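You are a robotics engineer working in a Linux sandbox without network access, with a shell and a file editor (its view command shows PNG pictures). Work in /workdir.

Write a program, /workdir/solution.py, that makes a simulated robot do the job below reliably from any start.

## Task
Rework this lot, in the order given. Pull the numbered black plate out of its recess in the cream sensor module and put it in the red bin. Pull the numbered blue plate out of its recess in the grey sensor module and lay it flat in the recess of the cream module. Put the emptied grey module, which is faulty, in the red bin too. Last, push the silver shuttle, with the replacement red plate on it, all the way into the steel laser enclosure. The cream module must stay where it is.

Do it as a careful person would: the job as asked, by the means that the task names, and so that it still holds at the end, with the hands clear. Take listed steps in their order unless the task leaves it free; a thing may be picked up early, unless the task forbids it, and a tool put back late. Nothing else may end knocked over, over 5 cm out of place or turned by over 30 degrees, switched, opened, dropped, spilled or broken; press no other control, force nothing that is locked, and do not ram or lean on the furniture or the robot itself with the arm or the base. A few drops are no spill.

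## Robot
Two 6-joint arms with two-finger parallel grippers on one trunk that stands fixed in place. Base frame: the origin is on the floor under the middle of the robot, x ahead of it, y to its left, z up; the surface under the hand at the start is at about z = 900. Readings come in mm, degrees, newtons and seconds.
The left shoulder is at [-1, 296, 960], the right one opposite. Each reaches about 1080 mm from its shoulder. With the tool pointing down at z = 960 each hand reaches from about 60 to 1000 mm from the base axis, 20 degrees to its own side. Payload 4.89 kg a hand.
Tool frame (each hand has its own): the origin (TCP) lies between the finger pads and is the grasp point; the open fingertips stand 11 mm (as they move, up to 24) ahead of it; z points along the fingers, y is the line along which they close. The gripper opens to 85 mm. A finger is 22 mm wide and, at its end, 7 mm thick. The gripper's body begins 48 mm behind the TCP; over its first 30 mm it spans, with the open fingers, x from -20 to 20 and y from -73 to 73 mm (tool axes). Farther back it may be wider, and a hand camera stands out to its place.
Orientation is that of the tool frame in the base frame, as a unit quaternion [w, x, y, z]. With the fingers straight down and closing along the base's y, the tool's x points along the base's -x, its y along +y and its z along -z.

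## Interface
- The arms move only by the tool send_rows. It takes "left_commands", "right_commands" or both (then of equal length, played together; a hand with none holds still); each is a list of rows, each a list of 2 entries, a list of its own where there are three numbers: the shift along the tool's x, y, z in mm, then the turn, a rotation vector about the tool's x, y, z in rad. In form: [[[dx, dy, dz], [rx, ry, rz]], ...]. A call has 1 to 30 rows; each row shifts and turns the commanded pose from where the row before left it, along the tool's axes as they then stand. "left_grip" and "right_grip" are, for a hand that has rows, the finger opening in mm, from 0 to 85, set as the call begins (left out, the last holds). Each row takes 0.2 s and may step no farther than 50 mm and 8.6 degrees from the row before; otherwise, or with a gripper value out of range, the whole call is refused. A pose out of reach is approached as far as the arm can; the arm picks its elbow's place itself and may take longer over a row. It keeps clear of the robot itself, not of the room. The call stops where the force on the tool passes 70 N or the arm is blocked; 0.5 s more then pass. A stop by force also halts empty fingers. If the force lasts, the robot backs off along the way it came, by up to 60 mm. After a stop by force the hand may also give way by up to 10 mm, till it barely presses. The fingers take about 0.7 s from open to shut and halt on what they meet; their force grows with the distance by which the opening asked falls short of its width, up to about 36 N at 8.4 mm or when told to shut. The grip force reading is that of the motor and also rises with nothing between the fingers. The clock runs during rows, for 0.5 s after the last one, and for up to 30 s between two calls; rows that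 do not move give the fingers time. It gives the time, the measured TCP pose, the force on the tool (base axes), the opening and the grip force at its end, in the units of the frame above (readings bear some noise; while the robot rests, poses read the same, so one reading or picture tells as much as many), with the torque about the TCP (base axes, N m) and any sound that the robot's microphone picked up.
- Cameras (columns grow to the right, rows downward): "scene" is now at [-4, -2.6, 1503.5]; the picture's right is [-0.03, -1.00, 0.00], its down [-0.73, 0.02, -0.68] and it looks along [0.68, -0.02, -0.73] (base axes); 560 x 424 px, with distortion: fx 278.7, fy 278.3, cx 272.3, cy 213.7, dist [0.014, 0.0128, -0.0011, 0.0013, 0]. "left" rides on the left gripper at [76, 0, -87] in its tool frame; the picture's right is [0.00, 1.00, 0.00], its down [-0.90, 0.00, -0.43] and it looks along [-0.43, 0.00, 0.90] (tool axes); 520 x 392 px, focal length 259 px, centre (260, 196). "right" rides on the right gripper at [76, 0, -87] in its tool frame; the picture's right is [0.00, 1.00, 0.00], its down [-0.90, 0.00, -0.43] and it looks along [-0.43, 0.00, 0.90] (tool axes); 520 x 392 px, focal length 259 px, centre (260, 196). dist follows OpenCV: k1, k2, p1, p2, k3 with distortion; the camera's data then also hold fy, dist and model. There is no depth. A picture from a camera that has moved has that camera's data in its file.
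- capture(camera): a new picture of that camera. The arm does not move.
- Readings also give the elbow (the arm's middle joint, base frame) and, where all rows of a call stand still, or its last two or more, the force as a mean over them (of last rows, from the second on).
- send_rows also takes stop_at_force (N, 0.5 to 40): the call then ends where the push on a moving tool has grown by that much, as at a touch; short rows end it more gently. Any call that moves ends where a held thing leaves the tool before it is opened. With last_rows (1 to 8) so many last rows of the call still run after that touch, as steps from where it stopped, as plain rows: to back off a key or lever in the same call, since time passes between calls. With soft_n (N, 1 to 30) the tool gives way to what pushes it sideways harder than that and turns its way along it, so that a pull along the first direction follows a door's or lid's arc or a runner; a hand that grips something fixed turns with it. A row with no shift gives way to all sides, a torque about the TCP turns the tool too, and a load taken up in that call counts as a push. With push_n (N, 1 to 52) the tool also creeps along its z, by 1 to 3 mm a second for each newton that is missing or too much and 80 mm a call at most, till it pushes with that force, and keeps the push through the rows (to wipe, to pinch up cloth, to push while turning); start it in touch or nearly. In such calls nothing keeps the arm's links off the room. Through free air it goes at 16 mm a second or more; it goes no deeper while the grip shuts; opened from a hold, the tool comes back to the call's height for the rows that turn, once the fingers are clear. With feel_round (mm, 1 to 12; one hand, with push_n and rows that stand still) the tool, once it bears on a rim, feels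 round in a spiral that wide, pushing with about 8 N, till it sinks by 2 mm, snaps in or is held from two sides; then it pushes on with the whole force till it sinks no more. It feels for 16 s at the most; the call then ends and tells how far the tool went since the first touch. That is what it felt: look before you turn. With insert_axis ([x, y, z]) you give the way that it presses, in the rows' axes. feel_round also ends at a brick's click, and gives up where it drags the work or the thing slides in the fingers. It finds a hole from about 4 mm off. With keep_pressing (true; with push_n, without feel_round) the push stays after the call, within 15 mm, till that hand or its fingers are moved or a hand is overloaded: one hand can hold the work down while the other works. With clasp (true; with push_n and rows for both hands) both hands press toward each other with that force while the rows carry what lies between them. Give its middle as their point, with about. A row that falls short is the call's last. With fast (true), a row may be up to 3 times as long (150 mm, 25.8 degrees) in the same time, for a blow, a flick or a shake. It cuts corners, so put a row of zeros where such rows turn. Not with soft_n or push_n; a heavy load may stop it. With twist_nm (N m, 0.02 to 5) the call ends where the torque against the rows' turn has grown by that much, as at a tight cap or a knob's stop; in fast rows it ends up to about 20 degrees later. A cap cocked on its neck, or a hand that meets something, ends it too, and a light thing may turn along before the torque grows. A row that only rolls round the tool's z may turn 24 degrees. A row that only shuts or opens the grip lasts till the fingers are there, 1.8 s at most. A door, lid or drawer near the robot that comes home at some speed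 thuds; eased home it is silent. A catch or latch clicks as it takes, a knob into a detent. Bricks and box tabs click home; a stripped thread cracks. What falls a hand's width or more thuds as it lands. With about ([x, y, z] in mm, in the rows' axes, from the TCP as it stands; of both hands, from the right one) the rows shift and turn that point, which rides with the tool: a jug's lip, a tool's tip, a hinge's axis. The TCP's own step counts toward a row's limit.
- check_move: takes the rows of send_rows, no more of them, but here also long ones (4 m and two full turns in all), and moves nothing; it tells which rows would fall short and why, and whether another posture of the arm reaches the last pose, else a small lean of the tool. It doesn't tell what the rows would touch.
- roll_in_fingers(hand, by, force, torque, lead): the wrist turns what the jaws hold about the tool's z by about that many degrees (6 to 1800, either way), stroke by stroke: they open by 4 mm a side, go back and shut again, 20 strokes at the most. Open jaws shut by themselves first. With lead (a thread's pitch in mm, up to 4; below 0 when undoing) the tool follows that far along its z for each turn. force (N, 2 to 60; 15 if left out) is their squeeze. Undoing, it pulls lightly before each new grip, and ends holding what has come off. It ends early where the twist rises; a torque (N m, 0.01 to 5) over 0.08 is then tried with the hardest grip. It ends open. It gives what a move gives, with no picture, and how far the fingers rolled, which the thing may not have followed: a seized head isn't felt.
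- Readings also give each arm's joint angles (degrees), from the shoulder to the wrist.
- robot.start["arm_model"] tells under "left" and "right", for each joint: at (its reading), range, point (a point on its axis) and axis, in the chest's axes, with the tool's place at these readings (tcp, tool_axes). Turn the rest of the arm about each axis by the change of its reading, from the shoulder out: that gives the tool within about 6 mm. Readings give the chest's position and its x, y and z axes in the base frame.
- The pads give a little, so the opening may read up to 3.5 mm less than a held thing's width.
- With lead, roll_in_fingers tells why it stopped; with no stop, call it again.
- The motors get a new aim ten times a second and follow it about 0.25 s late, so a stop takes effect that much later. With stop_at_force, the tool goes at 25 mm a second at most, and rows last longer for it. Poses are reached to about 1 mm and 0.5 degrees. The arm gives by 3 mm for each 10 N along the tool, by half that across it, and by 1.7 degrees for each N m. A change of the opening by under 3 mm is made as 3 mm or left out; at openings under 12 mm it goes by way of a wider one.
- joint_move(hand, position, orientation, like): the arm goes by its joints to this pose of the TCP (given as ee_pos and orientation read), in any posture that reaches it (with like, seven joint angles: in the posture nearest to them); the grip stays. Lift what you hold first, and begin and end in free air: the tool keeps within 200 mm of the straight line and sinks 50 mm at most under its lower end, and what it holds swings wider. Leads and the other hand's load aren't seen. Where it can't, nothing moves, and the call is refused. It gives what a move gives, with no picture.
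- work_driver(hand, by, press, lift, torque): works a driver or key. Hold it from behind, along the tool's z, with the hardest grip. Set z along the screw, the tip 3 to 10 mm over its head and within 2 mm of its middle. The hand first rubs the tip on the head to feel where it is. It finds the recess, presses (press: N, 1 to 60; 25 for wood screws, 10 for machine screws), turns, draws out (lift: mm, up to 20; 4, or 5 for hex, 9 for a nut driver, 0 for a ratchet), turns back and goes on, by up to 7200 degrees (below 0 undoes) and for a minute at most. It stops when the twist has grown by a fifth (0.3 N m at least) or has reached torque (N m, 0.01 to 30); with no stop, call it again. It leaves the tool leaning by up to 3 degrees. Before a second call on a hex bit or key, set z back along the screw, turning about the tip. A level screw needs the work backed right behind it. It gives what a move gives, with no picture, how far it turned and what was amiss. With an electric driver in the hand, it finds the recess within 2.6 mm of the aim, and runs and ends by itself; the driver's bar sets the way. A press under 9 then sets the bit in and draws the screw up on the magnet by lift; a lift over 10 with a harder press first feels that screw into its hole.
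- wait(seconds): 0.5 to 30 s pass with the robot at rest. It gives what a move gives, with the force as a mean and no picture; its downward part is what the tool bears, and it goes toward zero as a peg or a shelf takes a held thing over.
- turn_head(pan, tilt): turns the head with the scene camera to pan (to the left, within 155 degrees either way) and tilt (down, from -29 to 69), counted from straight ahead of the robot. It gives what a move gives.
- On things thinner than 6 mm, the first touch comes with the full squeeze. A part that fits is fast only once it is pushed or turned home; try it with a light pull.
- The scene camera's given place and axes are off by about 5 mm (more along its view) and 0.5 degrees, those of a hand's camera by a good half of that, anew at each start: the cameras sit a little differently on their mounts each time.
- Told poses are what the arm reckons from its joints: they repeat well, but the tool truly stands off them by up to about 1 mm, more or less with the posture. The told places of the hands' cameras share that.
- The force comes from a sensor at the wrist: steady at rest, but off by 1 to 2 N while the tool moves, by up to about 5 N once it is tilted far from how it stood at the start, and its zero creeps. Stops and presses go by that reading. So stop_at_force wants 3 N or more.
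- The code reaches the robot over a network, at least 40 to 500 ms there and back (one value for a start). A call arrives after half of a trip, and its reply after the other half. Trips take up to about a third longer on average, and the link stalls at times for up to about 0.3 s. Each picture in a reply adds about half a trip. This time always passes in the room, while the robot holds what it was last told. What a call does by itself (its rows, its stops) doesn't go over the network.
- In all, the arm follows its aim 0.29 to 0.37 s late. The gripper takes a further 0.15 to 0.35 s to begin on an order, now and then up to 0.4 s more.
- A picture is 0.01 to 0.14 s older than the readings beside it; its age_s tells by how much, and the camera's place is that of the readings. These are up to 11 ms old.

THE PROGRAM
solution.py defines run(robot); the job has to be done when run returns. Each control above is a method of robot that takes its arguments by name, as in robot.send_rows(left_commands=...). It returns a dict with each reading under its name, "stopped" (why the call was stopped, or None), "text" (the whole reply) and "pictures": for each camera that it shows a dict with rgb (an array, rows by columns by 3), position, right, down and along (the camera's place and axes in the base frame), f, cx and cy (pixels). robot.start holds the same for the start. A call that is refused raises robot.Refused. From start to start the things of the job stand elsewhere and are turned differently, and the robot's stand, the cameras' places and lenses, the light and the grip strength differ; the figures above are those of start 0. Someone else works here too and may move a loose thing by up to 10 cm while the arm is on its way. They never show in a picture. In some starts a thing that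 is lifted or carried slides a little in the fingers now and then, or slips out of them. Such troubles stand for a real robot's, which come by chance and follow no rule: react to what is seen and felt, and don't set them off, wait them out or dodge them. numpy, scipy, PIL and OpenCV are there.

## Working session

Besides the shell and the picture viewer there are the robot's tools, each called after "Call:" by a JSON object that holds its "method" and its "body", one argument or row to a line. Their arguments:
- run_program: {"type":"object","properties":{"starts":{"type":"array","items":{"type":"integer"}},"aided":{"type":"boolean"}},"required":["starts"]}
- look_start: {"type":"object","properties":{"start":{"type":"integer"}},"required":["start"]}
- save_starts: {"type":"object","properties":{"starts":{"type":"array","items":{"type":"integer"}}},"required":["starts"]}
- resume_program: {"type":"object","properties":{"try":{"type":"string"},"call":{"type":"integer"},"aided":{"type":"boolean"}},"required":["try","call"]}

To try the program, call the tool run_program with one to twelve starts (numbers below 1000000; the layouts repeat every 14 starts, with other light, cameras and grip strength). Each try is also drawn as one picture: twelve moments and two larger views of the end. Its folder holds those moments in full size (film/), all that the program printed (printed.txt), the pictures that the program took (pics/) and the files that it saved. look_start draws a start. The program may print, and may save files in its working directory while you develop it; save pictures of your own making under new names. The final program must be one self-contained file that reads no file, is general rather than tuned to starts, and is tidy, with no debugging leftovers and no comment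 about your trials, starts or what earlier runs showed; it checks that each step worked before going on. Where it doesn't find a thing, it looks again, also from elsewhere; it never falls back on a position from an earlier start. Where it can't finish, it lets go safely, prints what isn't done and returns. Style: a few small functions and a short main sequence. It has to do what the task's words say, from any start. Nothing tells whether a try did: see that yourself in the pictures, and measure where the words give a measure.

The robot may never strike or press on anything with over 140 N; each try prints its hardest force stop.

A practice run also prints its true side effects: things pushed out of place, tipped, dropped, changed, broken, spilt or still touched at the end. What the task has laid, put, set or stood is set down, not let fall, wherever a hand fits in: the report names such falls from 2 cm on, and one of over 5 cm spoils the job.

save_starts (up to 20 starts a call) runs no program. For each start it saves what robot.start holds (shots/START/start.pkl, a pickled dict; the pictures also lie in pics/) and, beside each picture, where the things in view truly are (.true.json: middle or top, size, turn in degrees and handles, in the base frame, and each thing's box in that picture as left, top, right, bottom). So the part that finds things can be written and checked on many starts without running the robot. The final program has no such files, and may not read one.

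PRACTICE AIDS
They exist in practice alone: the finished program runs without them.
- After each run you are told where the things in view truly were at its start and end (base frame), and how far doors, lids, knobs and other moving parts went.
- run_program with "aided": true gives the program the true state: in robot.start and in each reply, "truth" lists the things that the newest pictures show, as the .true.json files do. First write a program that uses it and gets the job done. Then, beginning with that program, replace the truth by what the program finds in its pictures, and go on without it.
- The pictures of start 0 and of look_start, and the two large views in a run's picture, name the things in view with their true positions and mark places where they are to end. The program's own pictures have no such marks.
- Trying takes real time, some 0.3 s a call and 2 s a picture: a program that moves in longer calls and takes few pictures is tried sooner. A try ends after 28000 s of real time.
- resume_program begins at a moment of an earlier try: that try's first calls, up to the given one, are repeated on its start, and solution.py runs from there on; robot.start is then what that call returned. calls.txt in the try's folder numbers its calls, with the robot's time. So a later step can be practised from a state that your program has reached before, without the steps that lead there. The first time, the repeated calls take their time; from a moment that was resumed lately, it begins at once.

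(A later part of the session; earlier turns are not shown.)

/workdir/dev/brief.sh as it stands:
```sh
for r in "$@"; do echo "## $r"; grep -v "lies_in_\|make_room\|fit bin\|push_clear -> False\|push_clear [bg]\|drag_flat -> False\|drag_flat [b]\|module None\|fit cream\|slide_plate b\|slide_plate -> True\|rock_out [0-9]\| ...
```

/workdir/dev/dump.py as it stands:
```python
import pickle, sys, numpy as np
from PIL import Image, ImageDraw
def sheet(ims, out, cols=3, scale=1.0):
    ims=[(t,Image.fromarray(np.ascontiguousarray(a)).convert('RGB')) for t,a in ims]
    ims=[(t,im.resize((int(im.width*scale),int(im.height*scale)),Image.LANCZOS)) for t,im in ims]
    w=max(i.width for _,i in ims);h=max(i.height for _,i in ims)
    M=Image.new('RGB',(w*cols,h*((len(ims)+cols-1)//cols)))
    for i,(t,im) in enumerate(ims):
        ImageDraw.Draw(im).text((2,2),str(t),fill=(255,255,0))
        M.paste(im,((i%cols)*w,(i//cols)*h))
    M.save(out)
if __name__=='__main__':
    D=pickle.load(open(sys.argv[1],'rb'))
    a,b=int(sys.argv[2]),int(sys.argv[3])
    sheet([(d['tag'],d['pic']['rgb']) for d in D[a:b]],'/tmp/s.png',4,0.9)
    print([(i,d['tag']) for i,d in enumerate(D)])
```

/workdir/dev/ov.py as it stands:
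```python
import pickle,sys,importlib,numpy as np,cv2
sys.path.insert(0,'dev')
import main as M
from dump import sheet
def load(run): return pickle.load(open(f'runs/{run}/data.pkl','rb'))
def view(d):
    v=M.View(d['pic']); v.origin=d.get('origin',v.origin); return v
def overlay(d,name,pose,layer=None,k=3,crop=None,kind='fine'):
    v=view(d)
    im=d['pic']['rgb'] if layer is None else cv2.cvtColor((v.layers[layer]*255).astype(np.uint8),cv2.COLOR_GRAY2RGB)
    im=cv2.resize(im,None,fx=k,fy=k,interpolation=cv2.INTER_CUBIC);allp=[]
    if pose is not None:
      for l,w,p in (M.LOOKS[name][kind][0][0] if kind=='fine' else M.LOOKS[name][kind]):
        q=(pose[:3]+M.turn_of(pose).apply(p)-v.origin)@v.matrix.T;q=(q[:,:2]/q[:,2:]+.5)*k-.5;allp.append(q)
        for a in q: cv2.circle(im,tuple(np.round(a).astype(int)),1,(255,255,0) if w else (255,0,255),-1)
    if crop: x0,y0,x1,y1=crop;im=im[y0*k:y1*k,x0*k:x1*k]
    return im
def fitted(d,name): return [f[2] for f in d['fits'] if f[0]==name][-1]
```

Call:
{"method": "run_program", "body": {
  "starts": [124,125,126],
  "aided": true
}}

```text
start 124: the program ran to its end; ended at 999 s after 394 calls; force stops 0; side effects: marked was dropped, not set down; module was dropped, not set down; marked plate was let fall 10 cm into its place; sensor module was let fall 9 cm into its place; picture: runs/027_start124/film.png
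truly, at the start (base frame, mm): marked plate middle [475.0, 251.0, 923.0], turned -90.0 degrees; reject bin middle [752.0, 286.0, 945.0], turned 133.0 degrees; marked plate middle [640.0, 30.0, 925.0], turned -90.0 degrees; recess of the cream module top [475.0, 251.0, 922.0], turned -90.0 degrees; sensor module middle [640.0, 30.0, 913.0], turned -90.0 degrees; marking shuttle middle [661.0, -234.0, 948.0], slid to 150.0 (shut 0.0, open 150.0); sensor module middle [475.0, 251.0, 911.0], turned -90.0 degrees; laser shutter middle [664.0, -331.0, 1098.0], slid to 99.2 (shut 0.0, open 100.0)
truly, at the end (base frame, mm): marked plate middle [707.0, 237.0, 905.0], turned -46.0 degrees; reject bin middle [752.0, 286.0, 945.0], turned 133.0 degrees; marked plate middle [473.0, 251.0, 923.0], turned -90.0 degrees; recess of the cream module top [474.0, 251.0, 922.0], turned -90.0 degrees; sensor module middle [760.0, 268.0, 919.0], turned 38.0 degrees; marking shuttle middle [661.0, -234.0, 948.0], slid to 150.0 (shut 0.0, open 150.0); sensor module middle [474.0, 251.0, 911.0], turned -90.0 degrees; left lid screw of the grey module middle [710.0, 229.0, 937.0], turned to 0.0 degrees (shut 0.0, open 1800.0)
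truly, parts that move: marking shuttle slides from 0 (shut) to 150 (open) mm: 150 at the start, 150 to 150 on the way, 150 at the end; laser shutter slides from 0 (shut) to 100 (open) mm: 99.2 at the start, 99.2 to 99.2 on the way, 99.2 at the end; left lid screw of the cream module turns from 0 (shut) to 1800 (open) degrees: 0 at the start, 0 to 0 on the way, 0 at the end; right lid screw of the cream module turns from 0 (shut) to 1800 (open) degrees: 0 at the start, 0 to 0 on the way, 0 at the end; right lid screw of the grey module turns from 0 (shut) to 1800 (open) degrees: 0 at the start, 0 to 0 on the way, 0 at the end; left lid screw of the grey module turns from 0 (shut) to 1800 (open) degrees: 0 at the start, 0 to 0 on the way, 0 at the end

start 125: the program ran to its end; ended at 616 s after 323 calls; force stops 0; side effects: reject bin was pushed out of place; marked was dropped, not set down; marked plate was let fall 11 cm into its place; picture: runs/027_start125/film.png
truly, at the start (base frame, mm): marked plate middle [475.0, 251.0, 923.0], turned -90.0 degrees; reject bin middle [641.0, 247.0, 945.0], turned 71.0 degrees; marked plate middle [640.0, 30.0, 925.0], turned -90.0 degrees; recess of the cream module top [475.0, 251.0, 922.0], turned -90.0 degrees; sensor module middle [640.0, 30.0, 913.0], turned -90.0 degrees; marking shuttle middle [661.0, -234.0, 948.0], slid to 150.0 (shut 0.0, open 150.0); sensor module middle [475.0, 251.0, 911.0], turned -90.0 degrees; laser shutter middle [664.0, -331.0, 1098.0], slid to 99.2 (shut 0.0, open 100.0)
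truly, at the end (base frame, mm): marked plate middle [569.0, 194.0, 901.0], turned -86.0 degrees; reject bin middle [719.0, 252.0, 945.0], turned 75.0 degrees; marked plate middle [640.0, 30.0, 925.0], turned -90.0 degrees; recess of the cream module top [473.0, 258.0, 928.0], turned -90.0 degrees; sensor module middle [640.0, 30.0, 913.0], turned -90.0 degrees; marking shuttle middle [661.0, -234.0, 948.0], slid to 150.0 (shut 0.0, open 150.0); sensor module middle [473.0, 258.0, 917.0], turned -90.0 degrees; right lid screw of the cream module middle [473.0, 193.0, 928.0], turned to 0.0 degrees (shut 0.0, open 1800.0); left lid screw of the grey module middle [640.0, 94.0, 930.0], turned to 0.0 degrees (shut 0.0, open 1800.0); right lid screw of the grey module middle [640.0, -34.0, 930.0], turned to 0.0 degrees (shut 0.0, open 1800.0)
truly, parts that move: marking shuttle slides from 0 (shut) to 150 (open) mm: 150 at the start, 150 to 150 on the way, 150 at the end; laser shutter slides from 0 (shut) to 100 (open) mm: 99.2 at the start, 99.2 to 99.2 on the way, 99.2 at the end; left lid screw of the cream module turns from 0 (shut) to 1800 (open) degrees: 0 at the start, 0 to 0 on the way, 0 at the end; right lid screw of the cream module turns from 0 (shut) to 1800 (open) degrees: 0 at the start, 0 to 0 on the way, 0 at the end; right lid screw of the grey module turns from 0 (shut) to 1800 (open) degrees: 0 at the start, 0 to 0 on the way, 0 at the end; left lid screw of the grey module turns from 0 (shut) to 1800 (open) degrees: 0 at the start, 0 to 0 on the way, 0 at the end
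Stopped: the black plate could not be put in its place. Not done: black plate into the bin; blue plate into the cream module; grey module into the bin; shuttle into the enclosure.

start 126: the program ran to its end; ended at 653 s after 353 calls; force stops 0; side effects: none; picture: runs/027_start126/film.png
truly, at the start (base frame, mm): marked plate middle [425.0, 201.0, 923.0], turned -90.0 degrees; reject bin middle [748.0, 214.0, 945.0], turned -176.0 degrees; marked plate middle [590.0, -20.0, 925.0], turned -90.0 degrees; recess of the cream module top [425.0, 201.0, 922.0], turned -90.0 degrees; sensor module middle [590.0, -20.0, 913.0], turned -90.0 degrees; marking shuttle middle [611.0, -284.0, 948.0], slid to 150.0 (shut 0.0, open 150.0); sensor module middle [425.0, 201.0, 911.0], turned -90.0 degrees; left lid screw of the cream module middle [425.0, 265.0, 928.0], turned to 0.0 degrees (shut 0.0, open 1800.0); right lid screw of the cream module middle [425.0, 137.0, 928.0], turned to 0.0 degrees (shut 0.0, open 1800.0); left lid screw of the grey module middle [590.0, 44.0, 930.0], turned to 0.0 degrees (shut 0.0, open 1800.0); blue slotted tray middle [597.0, 517.0, 930.0], turned -90.0 degrees; laser shutter middle [614.0, -381.0, 1098.0], slid to 99.2 (shut 0.0, open 100.0); right lid screw of the grey module middle [590.0, -84.0, 930.0], turned to 0.0 degrees (shut 0.0, open 1800.0); black feed box middle [679.0, 537.0, 935.0], turned -90.0 degrees
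truly, at the end (base frame, mm): marked plate middle [764.0, 155.0, 905.0], turned 5.0 degrees; reject bin middle [766.0, 155.0, 945.0], turned -176.0 degrees; marked plate middle [424.0, 201.0, 923.0], turned -90.0 degrees; recess of the cream module top [424.0, 201.0, 922.0], turned -90.0 degrees; sensor module middle [765.0, 155.0, 920.0], turned -86.0 degrees; marking shuttle middle [611.0, -284.0, 948.0], slid to 150.0 (shut 0.0, open 150.0); sensor module middle [424.0, 201.0, 911.0], turned -90.0 degrees; right lid screw of the grey module middle [769.0, 92.0, 937.0], turned to 0.0 degrees (shut 0.0, open 1800.0); left lid screw of the grey module middle [760.0, 219.0, 937.0], turned to 0.0 degrees (shut 0.0, open 1800.0); laser shutter middle [614.0, -381.0, 1098.0], slid to 99.2 (shut 0.0, open 100.0)
truly, parts that move: marking shuttle slides from 0 (shut) to 150 (open) mm: 150 at the start, 150 to 150 on the way, 150 at the end; left lid screw of the cream module turns from 0 (shut) to 1800 (open) degrees: 0 at the start, 0 to 0 on the way, 0 at the end; right lid screw of the cream module turns from 0 (shut) to 1800 (open) degrees: 0 at the start, 0 to 0 on the way, 0 at the end; left lid screw of the grey module turns from 0 (shut) to 1800 (open) degrees: 0 at the start, 0 to 0 on the way, 0 at the end; laser shutter slides from 0 (shut) to 100 (open) mm: 99.2 at the start, 99.2 to 99.2 on the way, 99.2 at the end; right lid screw of the grey module turns from 0 (shut) to 1800 (open) degrees: 0 at the start, 0 to 0 on the way, 0 at the end
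```

```bash
cd /workdir && sh dev/brief.sh 027_start125 | head -110
```

```text
## 027_start125
 12 #1 black plate [474 254 930 89 0 -0] s 0.70 tilt 0
 19 #2 black plate [474 247 930 89 -1 0] s 0.72 tilt 0
 35 #4 black plate [474 250 924 89 0 -0] s 0.69 tilt 0
 63 #8 black plate [474 251 926 89 0 -0] s 0.77 tilt 0
 70 #9 black plate [467 251 925 -90 -0 0] s 0.71 tilt 0
 82 rock_out -> True
 85 === DROPPED black plate [483 252 959] from cream [8 0]
 85 put_in_bin RAISED Slipped()
 93 #11 black plate [483 251 927 -82 0 -0] s 0.70 tilt 0
 103 #13 black plate [483 251 929 -82 0 -0] s 0.62 tilt 0
 111 #14 black plate [478 251 928 -76 2 -1] s 0.65 tilt 1
 119 #15 black plate [475 234 882 -72 -1 3] s 0.60 tilt 0
 126 stop LEFT [452 241 915] gap 65.2
 127 stop LEFT [455 241 924] gap 60.9
 127 #16 black plate [470 256 910 -75 28 -5] s 0.50 tilt 0
 134 slide_plate -> False
 137 #17 black plate None s 0.88 
 137 #17 black plate [480 252 924 -68 -0 -0] s 0.67 tilt 0
 154 pinch_up -> True
 160 === DROPPED black plate [ 525 251 1045] from cream [51 0]
 160 put_in_bin RAISED Slipped()
 165 #19 black plate None s 0.82 
 165 #19 black plate [534 227 910 92 -0 19] s 0.53 tilt 19
 168 #20 black plate None s 0.76 
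 168 #20 black plate [534 227 910 92 0 18] s 0.51 tilt 19
 187 drag_flat -> True
 192 #21 black plate None s 0.56 
 192 #21 black plate [536 227 910 93 -0 18] s 0.56 tilt 18
 195 #22 black plate None s 0.83 
 195 #22 black plate [536 227 910 93 -0 18] s 0.55 tilt 18
 205 push_clear -> True
 208 #23 black plate None s 0.83 
 208 #23 black plate [536 227 911 93 -0 18] s 0.55 tilt 18
 217 pinch_up -> False
 220 #24 black plate None s 0.85 
 220 #24 black plate [536 227 911 93 -0 19] s 0.55 tilt 18
 239 drag_flat -> True
 244 #25 black plate [548 227 903 90 -1 -0] s 0.60 tilt 0
 246 #26 black plate [548 227 902 89 0 0] s 0.61 tilt 0
 261 push_clear -> True
 265 #27 black plate [556 166 902 94 0 0] s 0.61 tilt 0
 279 push_clear -> True
 282 #28 black plate None s 0.64 
 282 #28 black plate [568 194 902 94 -2 1] s 0.39 tilt 0
 285 #29 black plate [568 194 901 94 0 0] s 0.65 tilt 0
 298 push_clear -> True
 302 #30 black plate [568 194 903 94 -0 -0] s 0.67 tilt 0
 303 #31 black plate [568 193 901 94 0 -0] s 0.61 tilt 0
 316 push_clear -> True
 320 #32 black plate [568 194 902 94 0 -0] s 0.67 tilt 0
 321 #33 black plate [568 193 902 94 0 3] s 0.61 tilt 0
 328 pinch_up -> False
 331 #34 black plate [568 193 902 94 -0 -0] s 0.61 tilt 0
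 344 push_clear -> True
 348 #35 black plate [568 194 903 94 -0 -1] s 0.68 tilt 0
 350 #36 black plate [568 194 902 94 1 0] s 0.66 tilt 0
 363 push_clear -> True
 366 #37 black plate [568 194 903 94 0 -1] s 0.70 tilt 0
 368 #38 black plate [568 194 902 94 1 0] s 0.62 tilt 0
 375 pinch_up -> False
 378 #39 black plate [568 193 902 94 -0 -0] s 0.61 tilt 0
 391 push_clear -> True
 395 #40 black plate [568 194 902 94 0 0] s 0.70 tilt 0
 397 #41 black plate [568 193 902 94 0 0] s 0.65 tilt 0
 409 push_clear -> True
 413 #42 black plate [568 194 903 94 -1 -2] s 0.66 tilt 0
 415 #43 black plate [568 194 902 94 1 -0] s 0.64 tilt 0
 421 pinch_up -> False
 425 #44 black plate [568 194 902 94 1 0] s 0.67 tilt 0
 438 push_clear -> True
 442 #45 black plate [568 194 903 94 -0 -3] s 0.66 tilt 0
 443 #46 black plate [568 194 902 94 0 0] s 0.65 tilt 0
 456 push_clear -> True
 460 #47 black plate [568 194 903 94 0 0] s 0.70 tilt 0
 462 #48 black plate [568 193 902 94 0 0] s 0.62 tilt 0
 469 pinch_up -> False
 472 #49 black plate [568 194 902 94 0 0] s 0.66 tilt 0
 485 push_clear -> True
 489 #50 black plate [568 194 903 94 -0 0] s 0.69 tilt 0
 490 #51 black plate [568 194 902 94 1 -0] s 0.63 tilt 0
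 503 push_clear -> True
 507 #52 black plate [568 194 902 94 -1 -0] s 0.69 tilt 0
 508 #53 black plate [568 194 902 94 0 3] s 0.60 tilt 0
 515 pinch_up -> False
 519 #54 black plate [568 194 902 94 0 0] s 0.66 tilt 0
 532 push_clear -> True
 536 #55 black plate [568 194 903 94 0 -0] s 0.66 tilt 0
 537 #56 black plate [568 194 902 94 1 0] s 0.67 tilt 0
 551 push_clear -> True
 555 #57 black plate [568 194 902 94 -0 0] s 0.69 tilt 0
 556 #58 black plate [568 193 902 94 0 0] s 0.61 tilt 0
 563 pinch_up -> False
 566 #59 black plate [568 194 901 94 -0 0] s 0.61 tilt 0
 579 push_clear -> True
 583 #60 black plate [568 194 902 94 0 0] s 0.70 tilt 0
 584 #61 black plate [568 194 902 94 0 0] s 0.66 tilt 0
 597 push_clear -> True
 601 #62 black plate [568 193 902 94 -0 0] s 0.72 tilt 0
 602 #63 black plate [568 194 902 94 0 0] s 0.61 tilt 0
 610 pinch_up -> False
 612 #64 black plate [568 194 902 94 1 0] s 0.65 tilt 0
 612 withdraw
```

```bash
cd /workdir && sh dev/brief.sh 027_start124 | grep -v "module 6\|grey module \[" | head -170
```

```text
## 027_start124
 16 #2 black plate [475 249 925 90 -1 0] s 0.66 tilt 0
 24 #3 black plate [472 254 925 90 -0 -0] s 0.71 tilt 0
 47 #6 black plate [474 251 923 90 -0 0] s 0.66 tilt 0
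 53 #7 black plate [474 251 924 90 -0 0] s 0.72 tilt 0
 62 #8 black plate [466 252 924 -89 -0 -0] s 0.67 tilt 0
 79 rock_out -> True
 83 === DROPPED black plate [515 252 960] from cream [41 0]
 83 put_in_bin RAISED Slipped()
 95 #10 black plate [524 254 916 -89 3 -19] s 0.94 tilt 24
 115 drag_flat -> True
 121 #11 black plate [543 251 905 -89 0 -12] s 0.61 tilt 11
 141 drag_flat -> True
 148 #12 black plate None s 0.42 
 148 #12 black plate [547 251 901 -89 -0 -0] s 0.71 tilt 0
 151 #13 black plate [547 251 901 -89 -0 -0] s 0.61 tilt 0
 174 push_clear -> True
 178 #14 black plate [548 72 900 -89 -1 0] s 0.64 tilt 0
 196 pinch_up RAISED Slipped()
 209 #16 black plate None s 0.88 
 209 #16 black plate [555 -1 900 93 0 -0] s 0.54 tilt 0
 212 #17 black plate [554 -0 900 93 1 -0] s 0.65 tilt 0
 229 stop LEFT [554 -0 924] gap 38.8
 229 pinch_up RAISED Slipped()
 230 stop LEFT [555 -0 969] gap 0.0
 241 #19 black plate [561 -0 900 -86 -0 0] s 0.64 tilt 0
 260 pinch_up -> True
 266 === DROPPED black plate [ 587 40 1044] from cream [ 112 -211]
 266 put_in_bin RAISED Slipped()
 276 #21 black plate None s 0.84 
 276 #21 black plate [584 30 900 86 0 0] s 0.67 tilt 0
 279 #22 black plate [583 30 900 86 0 0] s 0.63 tilt 0
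 298 push_clear -> True
 302 #23 black plate [589 134 900 86 0 -0] s 0.59 tilt 0
 322 pinch_up -> True
 328 sound ['heard: thud'] [ 603 149 1044] gap 70.4
 328 === DROPPED black plate [ 603 149 1044] from cream [ 129 -102]
 328 put_in_bin RAISED Slipped()
 338 #25 black plate [ 598 150 900 -103 -1 1] s 0.65 tilt 0
 357 pinch_up -> True
 362 stop LEFT [ 712 260 1044] gap 0.0
 362 put_in_bin RAISED Slipped()
 371 #27 black plate None s 0.79 
 371 #27 black plate [706 236 898 -45 -1 2] s 0.79 tilt 180
 374 #28 black plate None s 0.83 
 374 #28 black plate [706 237 900 -45 -0 2] s 0.83 tilt 180
 379 #29 blue plate [640 30 925 89 -0 -0] s 0.66 tilt 0
 386 #30 blue plate [641 30 926 89 0 0] s 0.64 tilt 0
 395 #31 blue plate [635 31 926 -90 0 -0] s 0.53 tilt 0
 404 #32 blue plate [639 18 882 -90 -1 -1] s 0.54 tilt 0
 415 #33 blue plate [623 34 927 -88 -0 -0] s 0.86 tilt 0
 425 slide_plate -> False
 428 #34 blue plate [627 30 925 -87 0 2] s 0.66 tilt 0
 434 #35 blue plate [627 30 926 -87 0 -0] s 0.71 tilt 0
 444 #36 blue plate [630 31 926 -87 -0 -0] s 0.60 tilt 0
 460 rock_out -> True
 465 === DROPPED blue plate [621 53 972] from cream [ 147 -199]
 465 lay_in_recess RAISED Slipped()
 478 #38 blue plate None s 0.24 
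 478 #38 blue plate None s 0.55 
 485 #40 blue plate None s 0.54 
 485 #40 blue plate [620 -29 753 93 -17 8] s 0.47 tilt 51
 488 #41 blue plate None s 0.87 
 488 #41 blue plate [604 38 831 92 -8 -18] s 0.87 tilt 51
 492 #42 blue plate None s 0.82 
 492 #42 blue plate [609 21 814 91 0 -13] s 0.46 tilt 51
 495 #43 blue plate None s 0.74 
 495 #43 blue plate [607 80 715 91 13 2] s 0.41 tilt 51
 505 #45 blue plate None s 0.00 
 505 #45 blue plate [608 55 870 92 2 30] s 0.79 tilt 51
 524 push_clear -> True
 528 #46 blue plate None s 0.77 
 528 #46 blue plate [615 97 849 91 7 31] s 0.77 tilt 52
 531 #47 blue plate None s 0.81 
 531 #47 blue plate [618 101 830 90 2 8] s 0.81 tilt 52
 548 push_clear -> True
 552 #48 blue plate None s 0.81 
 552 #48 blue plate [608 114 871 81 -4 -22] s 0.42 tilt 40
 555 #49 blue plate None s 0.83 
 555 #49 blue plate [609 117 895 81 -1 -32] s 0.44 tilt 40
 572 push_clear -> True
 576 #50 blue plate [608 143 920 81 -1 -31] s 0.94 tilt 34
 596 drag_flat -> True
 603 #51 blue plate [604 142 906 75 -1 -2] s 0.96 tilt 0
 605 #52 blue plate [605 141 901 74 -0 0] s 0.61 tilt 0
 624 pinch_up -> True
 630 === DROPPED blue plate [539 196 972] from cream [ 65 -55]
 630 lay_in_recess RAISED Slipped()
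 642 #54 blue plate None s 0.83 
 642 #54 blue plate [541 199 908 -81 0 -17] s 0.55 tilt 17
 663 drag_flat -> True
 669 #55 blue plate None s 0.79 
 669 #55 blue plate [549 201 901 91 0 0] s 0.58 tilt 0
 672 #56 blue plate [549 201 901 91 -0 -0] s 0.57 tilt 0
 693 push_clear -> True
 697 #57 blue plate [553 71 901 91 0 -0] s 0.65 tilt 0
 714 stop LEFT [551 71 924] gap 38.8
 714 pinch_up RAISED Slipped()
 715 stop LEFT [552 71 970] gap 0.0
 726 #59 blue plate [557 71 901 -88 1 -0] s 0.65 tilt 0
 745 pinch_up -> True
 747 stop LEFT [557 71 972] gap 38.8
 747 lay_in_recess RAISED Slipped()
 759 #61 blue plate [557 71 901 -88 0 0] s 0.66 tilt 0
 778 pinch_up -> True
 784 === DROPPED blue plate [522 148 972] from cream [ 48 -104]
 784 lay_in_recess RAISED Slipped()
 797 #63 blue plate None s 0.90 
 797 #63 blue plate [529 135 762 -95 -12 18] s 0.40 tilt 38
 800 #64 blue plate None s 0.58 
 800 #64 blue plate [528 146 920 84 -1 35] s 0.88 tilt 38
 820 drag_flat -> True
 826 #65 blue plate None s 0.92 
 826 #65 blue plate [538 143 908 84 -2 13] s 0.63 tilt 11
 829 #66 blue plate [538 143 906 85 -0 11] s 0.60 tilt 11
 850 drag_flat -> True
 856 #67 blue plate [543 143 900 85 -0 -0] s 0.74 tilt 0
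 859 #68 blue plate [543 143 901 85 -0 -0] s 0.59 tilt 0
 877 push_clear -> True
 881 #69 blue plate [536 62 902 85 -1 3] s 0.60 tilt 0
 900 pinch_up -> True
 906 #70 blue plate [474 253 940 -89 -0 0] s 0.67 tilt 0
 917 #71 blue plate [473 252 923 -89 0 -0] s 0.66 tilt 0
 922 #72 blue plate [473 252 924 -90 -0 -0] s 0.67 tilt 0
 939 take_module -> True
 946 sound ['heard: thud'] [ 665 78 1043] gap 70.4
 946 put_in_bin RAISED Slipped()
 967 take_module -> True
 986 stop LEFT [ 743 283 1043] gap 38.8
 986 put_in_bin RAISED Slipped()
 993 push_shuttle
 993 withdraw
```

```bash
cd /workdir && sed -E 's/ +/ /g' runs/027_start125/log.txt | grep "fit bin\|make_room\|DROPPED" | head -14 | cut -c1-110; sed -E 's/ +/ /g' runs/027_start125/log.txt | awk '$1>165 && $1<330' | grep "stop\|->" | grep -v "lies_\|-> False" | cut -c1-120; sed -E 's/ +/ /g' runs/027_start124/log.txt | awk '$1>960 || ($1>350 && $1<366)' | cut -c1-150; awk '$2>935' runs/027_start124/calls.txt | tr '\n' ';'
```

```text
 32.1 #3 fit bin [639.4 247.5 990.7 160.4 0.0 0.0] score 0.84 0.67 err [-1.6 0.5 0.7] yaw -0.6 tilt 0
 35.3 #4 fit bin [627.2 232.8 956.0 160.5 0.0 0.0] score 0.43 0.38 err [-13.8 -14.2 -34.0] yaw -0.5 tilt 0
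 35.3 make_room
 38.9 #5 fit bin [639.4 247.5 990.3 160.3 0.0 0.0] score 0.85 0.62 err [-1.6 0.5 0.3] yaw -0.7 tilt 0
 54.6 #6 fit bin [669.6 247.0 990.6 160.3 0.0 0.0] score 0.83 0.74 err [-2.4 1.0 0.6] yaw -0.7 tilt 0
 56.2 #7 fit bin [670.8 246.9 990.6 160.2 0.0 0.0] score 0.85 0.64 err [-1.2 0.9 0.6] yaw -0.8 tilt 0
 85.9 === DROPPED black plate [483.1 252.0 959.7] from cream [8.4 0.5]
 90.2 #10 fit bin [670.5 247.1 990.6 160.3 0.0 0.0] score 0.83 0.62 err [-1.5 1.1 0.6] yaw -0.7 tilt 0
 93.2 #11 fit bin [807.8 139.6 868.5 160.7 0.0 0.0] score 0.41 0.37 err [ 135.8 -106.4 -121.5] yaw -0.3 tilt 0
 93.2 make_room
 96.6 #12 fit bin [670.3 247.0 990.6 160.2 0.0 0.0] score 0.84 0.63 err [-1.7 1.0 0.6] yaw -0.8 tilt 0
 137.5 #17 fit bin [652.7 255.6 968.0 151.0 0.0 0.0] score 0.36 0.36 err [-19.3 9.6 -22.0] yaw -10.0 tilt 0
 160.0 === DROPPED black plate [ 525.7 251.8 1045.7] from cream [51.0 0.2]
 162.5 #18 fit bin [670.7 246.9 990.4 160.3 0.0 0.0] score 0.84 0.62 err [-1.3 0.9 0.4] yaw -0.7 tilt 0
 180.6 stop touch [530.0 227.5 939.9] gap 0.0 F [1.2, -0.4, 1.2]
 187.2 drag_flat -> True
 205.0 stop touch [521.5 155.1 933.4] gap 0.0 F [-0.2, -1.2, 1.6]
 205.0 push_clear -> True
 217.1 stop touch [537.0 227.3 948.7] gap 58.3 F [-0.1, -0.4, -0.4]
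 233.0 stop touch [530.9 227.5 939.9] gap 0.0 F [0.7, -0.3, 0.7]
 239.6 drag_flat -> True
 256.8 stop touch [528.8 298.7 925.0] gap 0.0 F [0.0, -0.9, 1.9]
 261.3 push_clear -> True
 275.4 stop touch [524.5 235.4 929.6] gap 0.0 F [0.2, -1.2, 1.1]
 279.1 push_clear -> True
 295.5 stop touch [526.7 262.8 927.7] gap 0.0 F [0.6, -0.8, 1.2]
 298.4 push_clear -> True
 313.8 stop touch [526.7 261.5 927.9] gap 0.0 F [0.5, -1.3, 1.7]
 316.7 push_clear -> True
 328.9 stop touch [568.8 194.1 964.6] gap 58.3 F [0.1, -0.6, 0.7]
 350.9 stop touch [598.2 151.2 918.7] gap 58.4 F [-1.2, 0.3, 1.3]
 357.9 pinch_up -> True
 357.9 put_in_bin black plate
 362.2 stop stopped in row 7 (left hand): the held thing left the tool; the comman [ 712.2 260.4 1044.7] gap 0.0 F [-1.2, -0.3, -0.2]
 362.2 put_in_bin RAISED Slipped()
 961.6 #77 fit grey module [665.5 78.3 926.6 -65.4 0.0 0.0] score 0.79 err [-0.5 1.3 0.1] yaw 0.6 tilt 0
 967.2 take_module -> True
 967.2 put_in_bin grey module
 973.7 #78 fit bin None score 0.56 0.55 
 973.7 #78 fit bin [720.2 271.1 950.2 313.8 0.0 0.0] score 0.63 0.63 0.56 0.55 err [-31.8 -14.9 -39.8] yaw -89.2 tilt 0
 980.3 #79 fit bin None score 0.33 0.31 
 980.3 #79 fit bin [749.3 288.7 986.9 225.1 0.0 0.0] score 0.46 0.32 0.32 0.31 err [-2.7 2.7 -3.1] yaw 2.1 tilt 0
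 986.1 stop stopped in row 13 (left hand): the held thing left the tool; the comma [ 743.3 283.2 1043.5] gap 38.8 F [-1.6, 0.6, -0.6]
 986.1 put_in_bin RAISED Slipped()
 987.7 #80 fit bin [750.8 286.1 989.5 223.8 0.0 0.0] score 0.78 0.62 err [-1.2 0.1 -0.5] yaw 0.8 tilt 0
 990.3 #81 fit grey module None score 0.41 
 990.3 #81 fit grey module [760.0 268.7 930.5 38.4 0.0 0.0] score 0.72 0.45 0.41 0.39 err [-0.0 0.7 -2.0] yaw 0.4 tilt 2
 993.2 #82 fit grey module None score 0.71 
 993.2 #82 fit grey module [759.7 268.6 931.0 38.3 0.0 0.0] score 0.71 0.71 0.40 0.33 err [-0.3 0.6 -1.5] yaw 0.3 tilt 2
 993.2 lies_in_bin grey module
 993.2 #82 fit bin [750.7 286.0 989.4 223.9 0.0 0.0] score 0.67 0.61 err [-1.3 -0.0 -0.6] yaw 0.9 tilt 0
 993.2 lies_in_bin -> True
 993.2 push_shuttle
 993.2 withdraw
368 937.4 s send_rows;369 939.6 s send_rows;370 942.0 s send_rows;371 944.1 s send_rows;372 946.3 s send_rows;373 950.5 s send_rows;374 950.9 s capture;375 955.6 s send_rows;376 956.0 s capture;377 959.5 s send_rows;378 961.6 s send_rows;379 962.2 s capture;380 964.7 s send_rows;381 967.2 s send_rows;382 969.5 s send_rows;383 973.7 s send_rows;384 974.1 s capture;385 980.3 s send_rows;386 980.7 s capture;387 986.1 s send_rows;388 987.7 s send_rows;389 988.2 s capture;390 990.3 s send_rows;391 990.9 s capture;392 993.2 s send_rows;393 993.6 s capture;394 998.4 s send_rows;
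```

```bash
cd /workdir && sed -E 's/ +/ /g' runs/027_start125/log.txt | awk '$1>243 && $1<300' | grep -v "lies_\|-> False\|None" | cut -c1-150; sh dev/brief.sh 027_start126 | grep -v "None\|#" | tr '\n' ';' | cut -c1-2200; cat > /tmp/a.py <<'E'
import sys; sys.path.insert(0,'dev')
from ov import *
D=load('027_start125')
cv2.imwrite('/tmp/o.png',cv2.cvtColor(np.hstack([D[n]['pic']['rgb'] for n in (20,27,29)]),cv2.COLOR_RGB2BGR))
E
python /tmp/a.py
```

```text
 244.9 #25 fit black plate [548.0 227.6 903.5 90.0 -1.1 -0.7] score 0.60 err [0.0 0.6 1.0] yaw -0.0 tilt 0
 246.3 #26 fit black plate [548.0 227.7 902.8 89.6 0.6 0.7] score 0.61 err [0.0 0.7 0.3] yaw -0.4 tilt 0
 246.3 #26 fit bin [762.9 195.1 882.9 344.9 0.0 0.0] score 0.42 0.38 err [ 44.9 -56.9 -107.1] yaw -0.1 tilt 0
 246.3 drag_flat black plate
 246.3 push_clear black plate 5
 256.8 stop touch [528.8 298.7 925.0] gap 0.0 F [0.0, -0.9, 1.9]
 261.3 push_clear -> True
 265.2 #27 fit black plate [556.6 166.0 902.1 94.3 0.7 0.2] score 0.61 err [-0.4 -0.0 -0.4] yaw 0.3 tilt 0
 265.2 #27 fit bin [822.6 239.0 669.3 180.3 0.0 0.0] score 0.37 0.34 err [ 104.6 -13.0 -320.7] yaw 15.3 tilt 0
 265.2 drag_flat black plate
 265.2 push_clear black plate 5
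 275.4 stop touch [524.5 235.4 929.6] gap 0.0 F [0.2, -1.2, 1.1]
 279.1 push_clear -> True
 282.9 #28 fit black plate [568.9 194.1 902.6 94.0 -2.0 1.1] score 0.39 0.11 0.10 0.00 err [-0.1 0.1 0.1] yaw 0.0 tilt 0
 285.4 #29 fit black plate [568.5 194.1 901.8 94.2 0.7 0.5] score 0.65 err [-0.5 0.1 -0.7] yaw 0.2 tilt 0
 285.4 #29 fit bin [737.2 226.6 890.1 164.8 0.0 0.0] score 0.49 0.46 err [ 19.2 -25.4 -99.9] yaw -0.2 tilt 0
 285.4 drag_flat black plate
 285.4 push_clear black plate 5
 295.5 stop touch [526.7 262.8 927.7] gap 0.0 F [0.6, -0.8, 1.2]
 298.4 push_clear -> True
 70 rock_out -> True; 76 sound ['heard: thud'] [ 527 201 1045] gap 70.5; 76 === DROPPED black plate [ 527 201 1045] from cream [102 0]; 76 put_in_bin RAISED Slipped(); 98 pinch_up -> True; 103 sound ['heard: thud'] [ 587 206 1044] gap 70.5; 103 === DROPPED black plate [ 586 205 1045] from cream [162 3]; 103 put_in_bin RAISED Slipped(); 123 pinch_up -> True; 128 === DROPPED black plate [ 639 208 1045] from cream [214 7]; 128 put_in_bin RAISED Slipped(); 151 push_clear -> True; 172 pinch_up -> True; 224 rock_out -> True; 230 === DROPPED blue plate [459 155 973] from cream [ 34 -46]; 230 lay_in_recess RAISED Slipped(); 252 push_clear -> True; 272 pinch_up -> True; 277 === DROPPED blue plate [466 183 973] from cream [ 42 -17]; 277 lay_in_recess RAISED Slipped(); 306 drag_flat -> True; 329 drag_flat -> True; 352 drag_flat -> True; 378 push_clear -> True; 398 stop LEFT [509 18 945] gap 29.7; 398 pinch_up RAISED Slipped(); 422 pinch_up -> True; 427 === DROPPED blue plate [473 104 973] from cream [ 48 -97]; 427 lay_in_recess RAISED Slipped(); 454 drag_flat -> True; 472 push_clear -> True; 492 pinch_up -> True; 537 slide_plate -> False; 570 rock_out -> False; 599 take_module -> True; 605 sound ['heard: thud'] [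 650 43 1045] gap 70.5; 605 === DROPPED grey module [ 649 44 1044] from cream [ 225 -157]; 605 put_in_bin RAISED Slipped(); 622 push_clear -> True; 622 take_module -> False; 634 take_module -> True; 650 push_shuttle; 650 withdraw;
```

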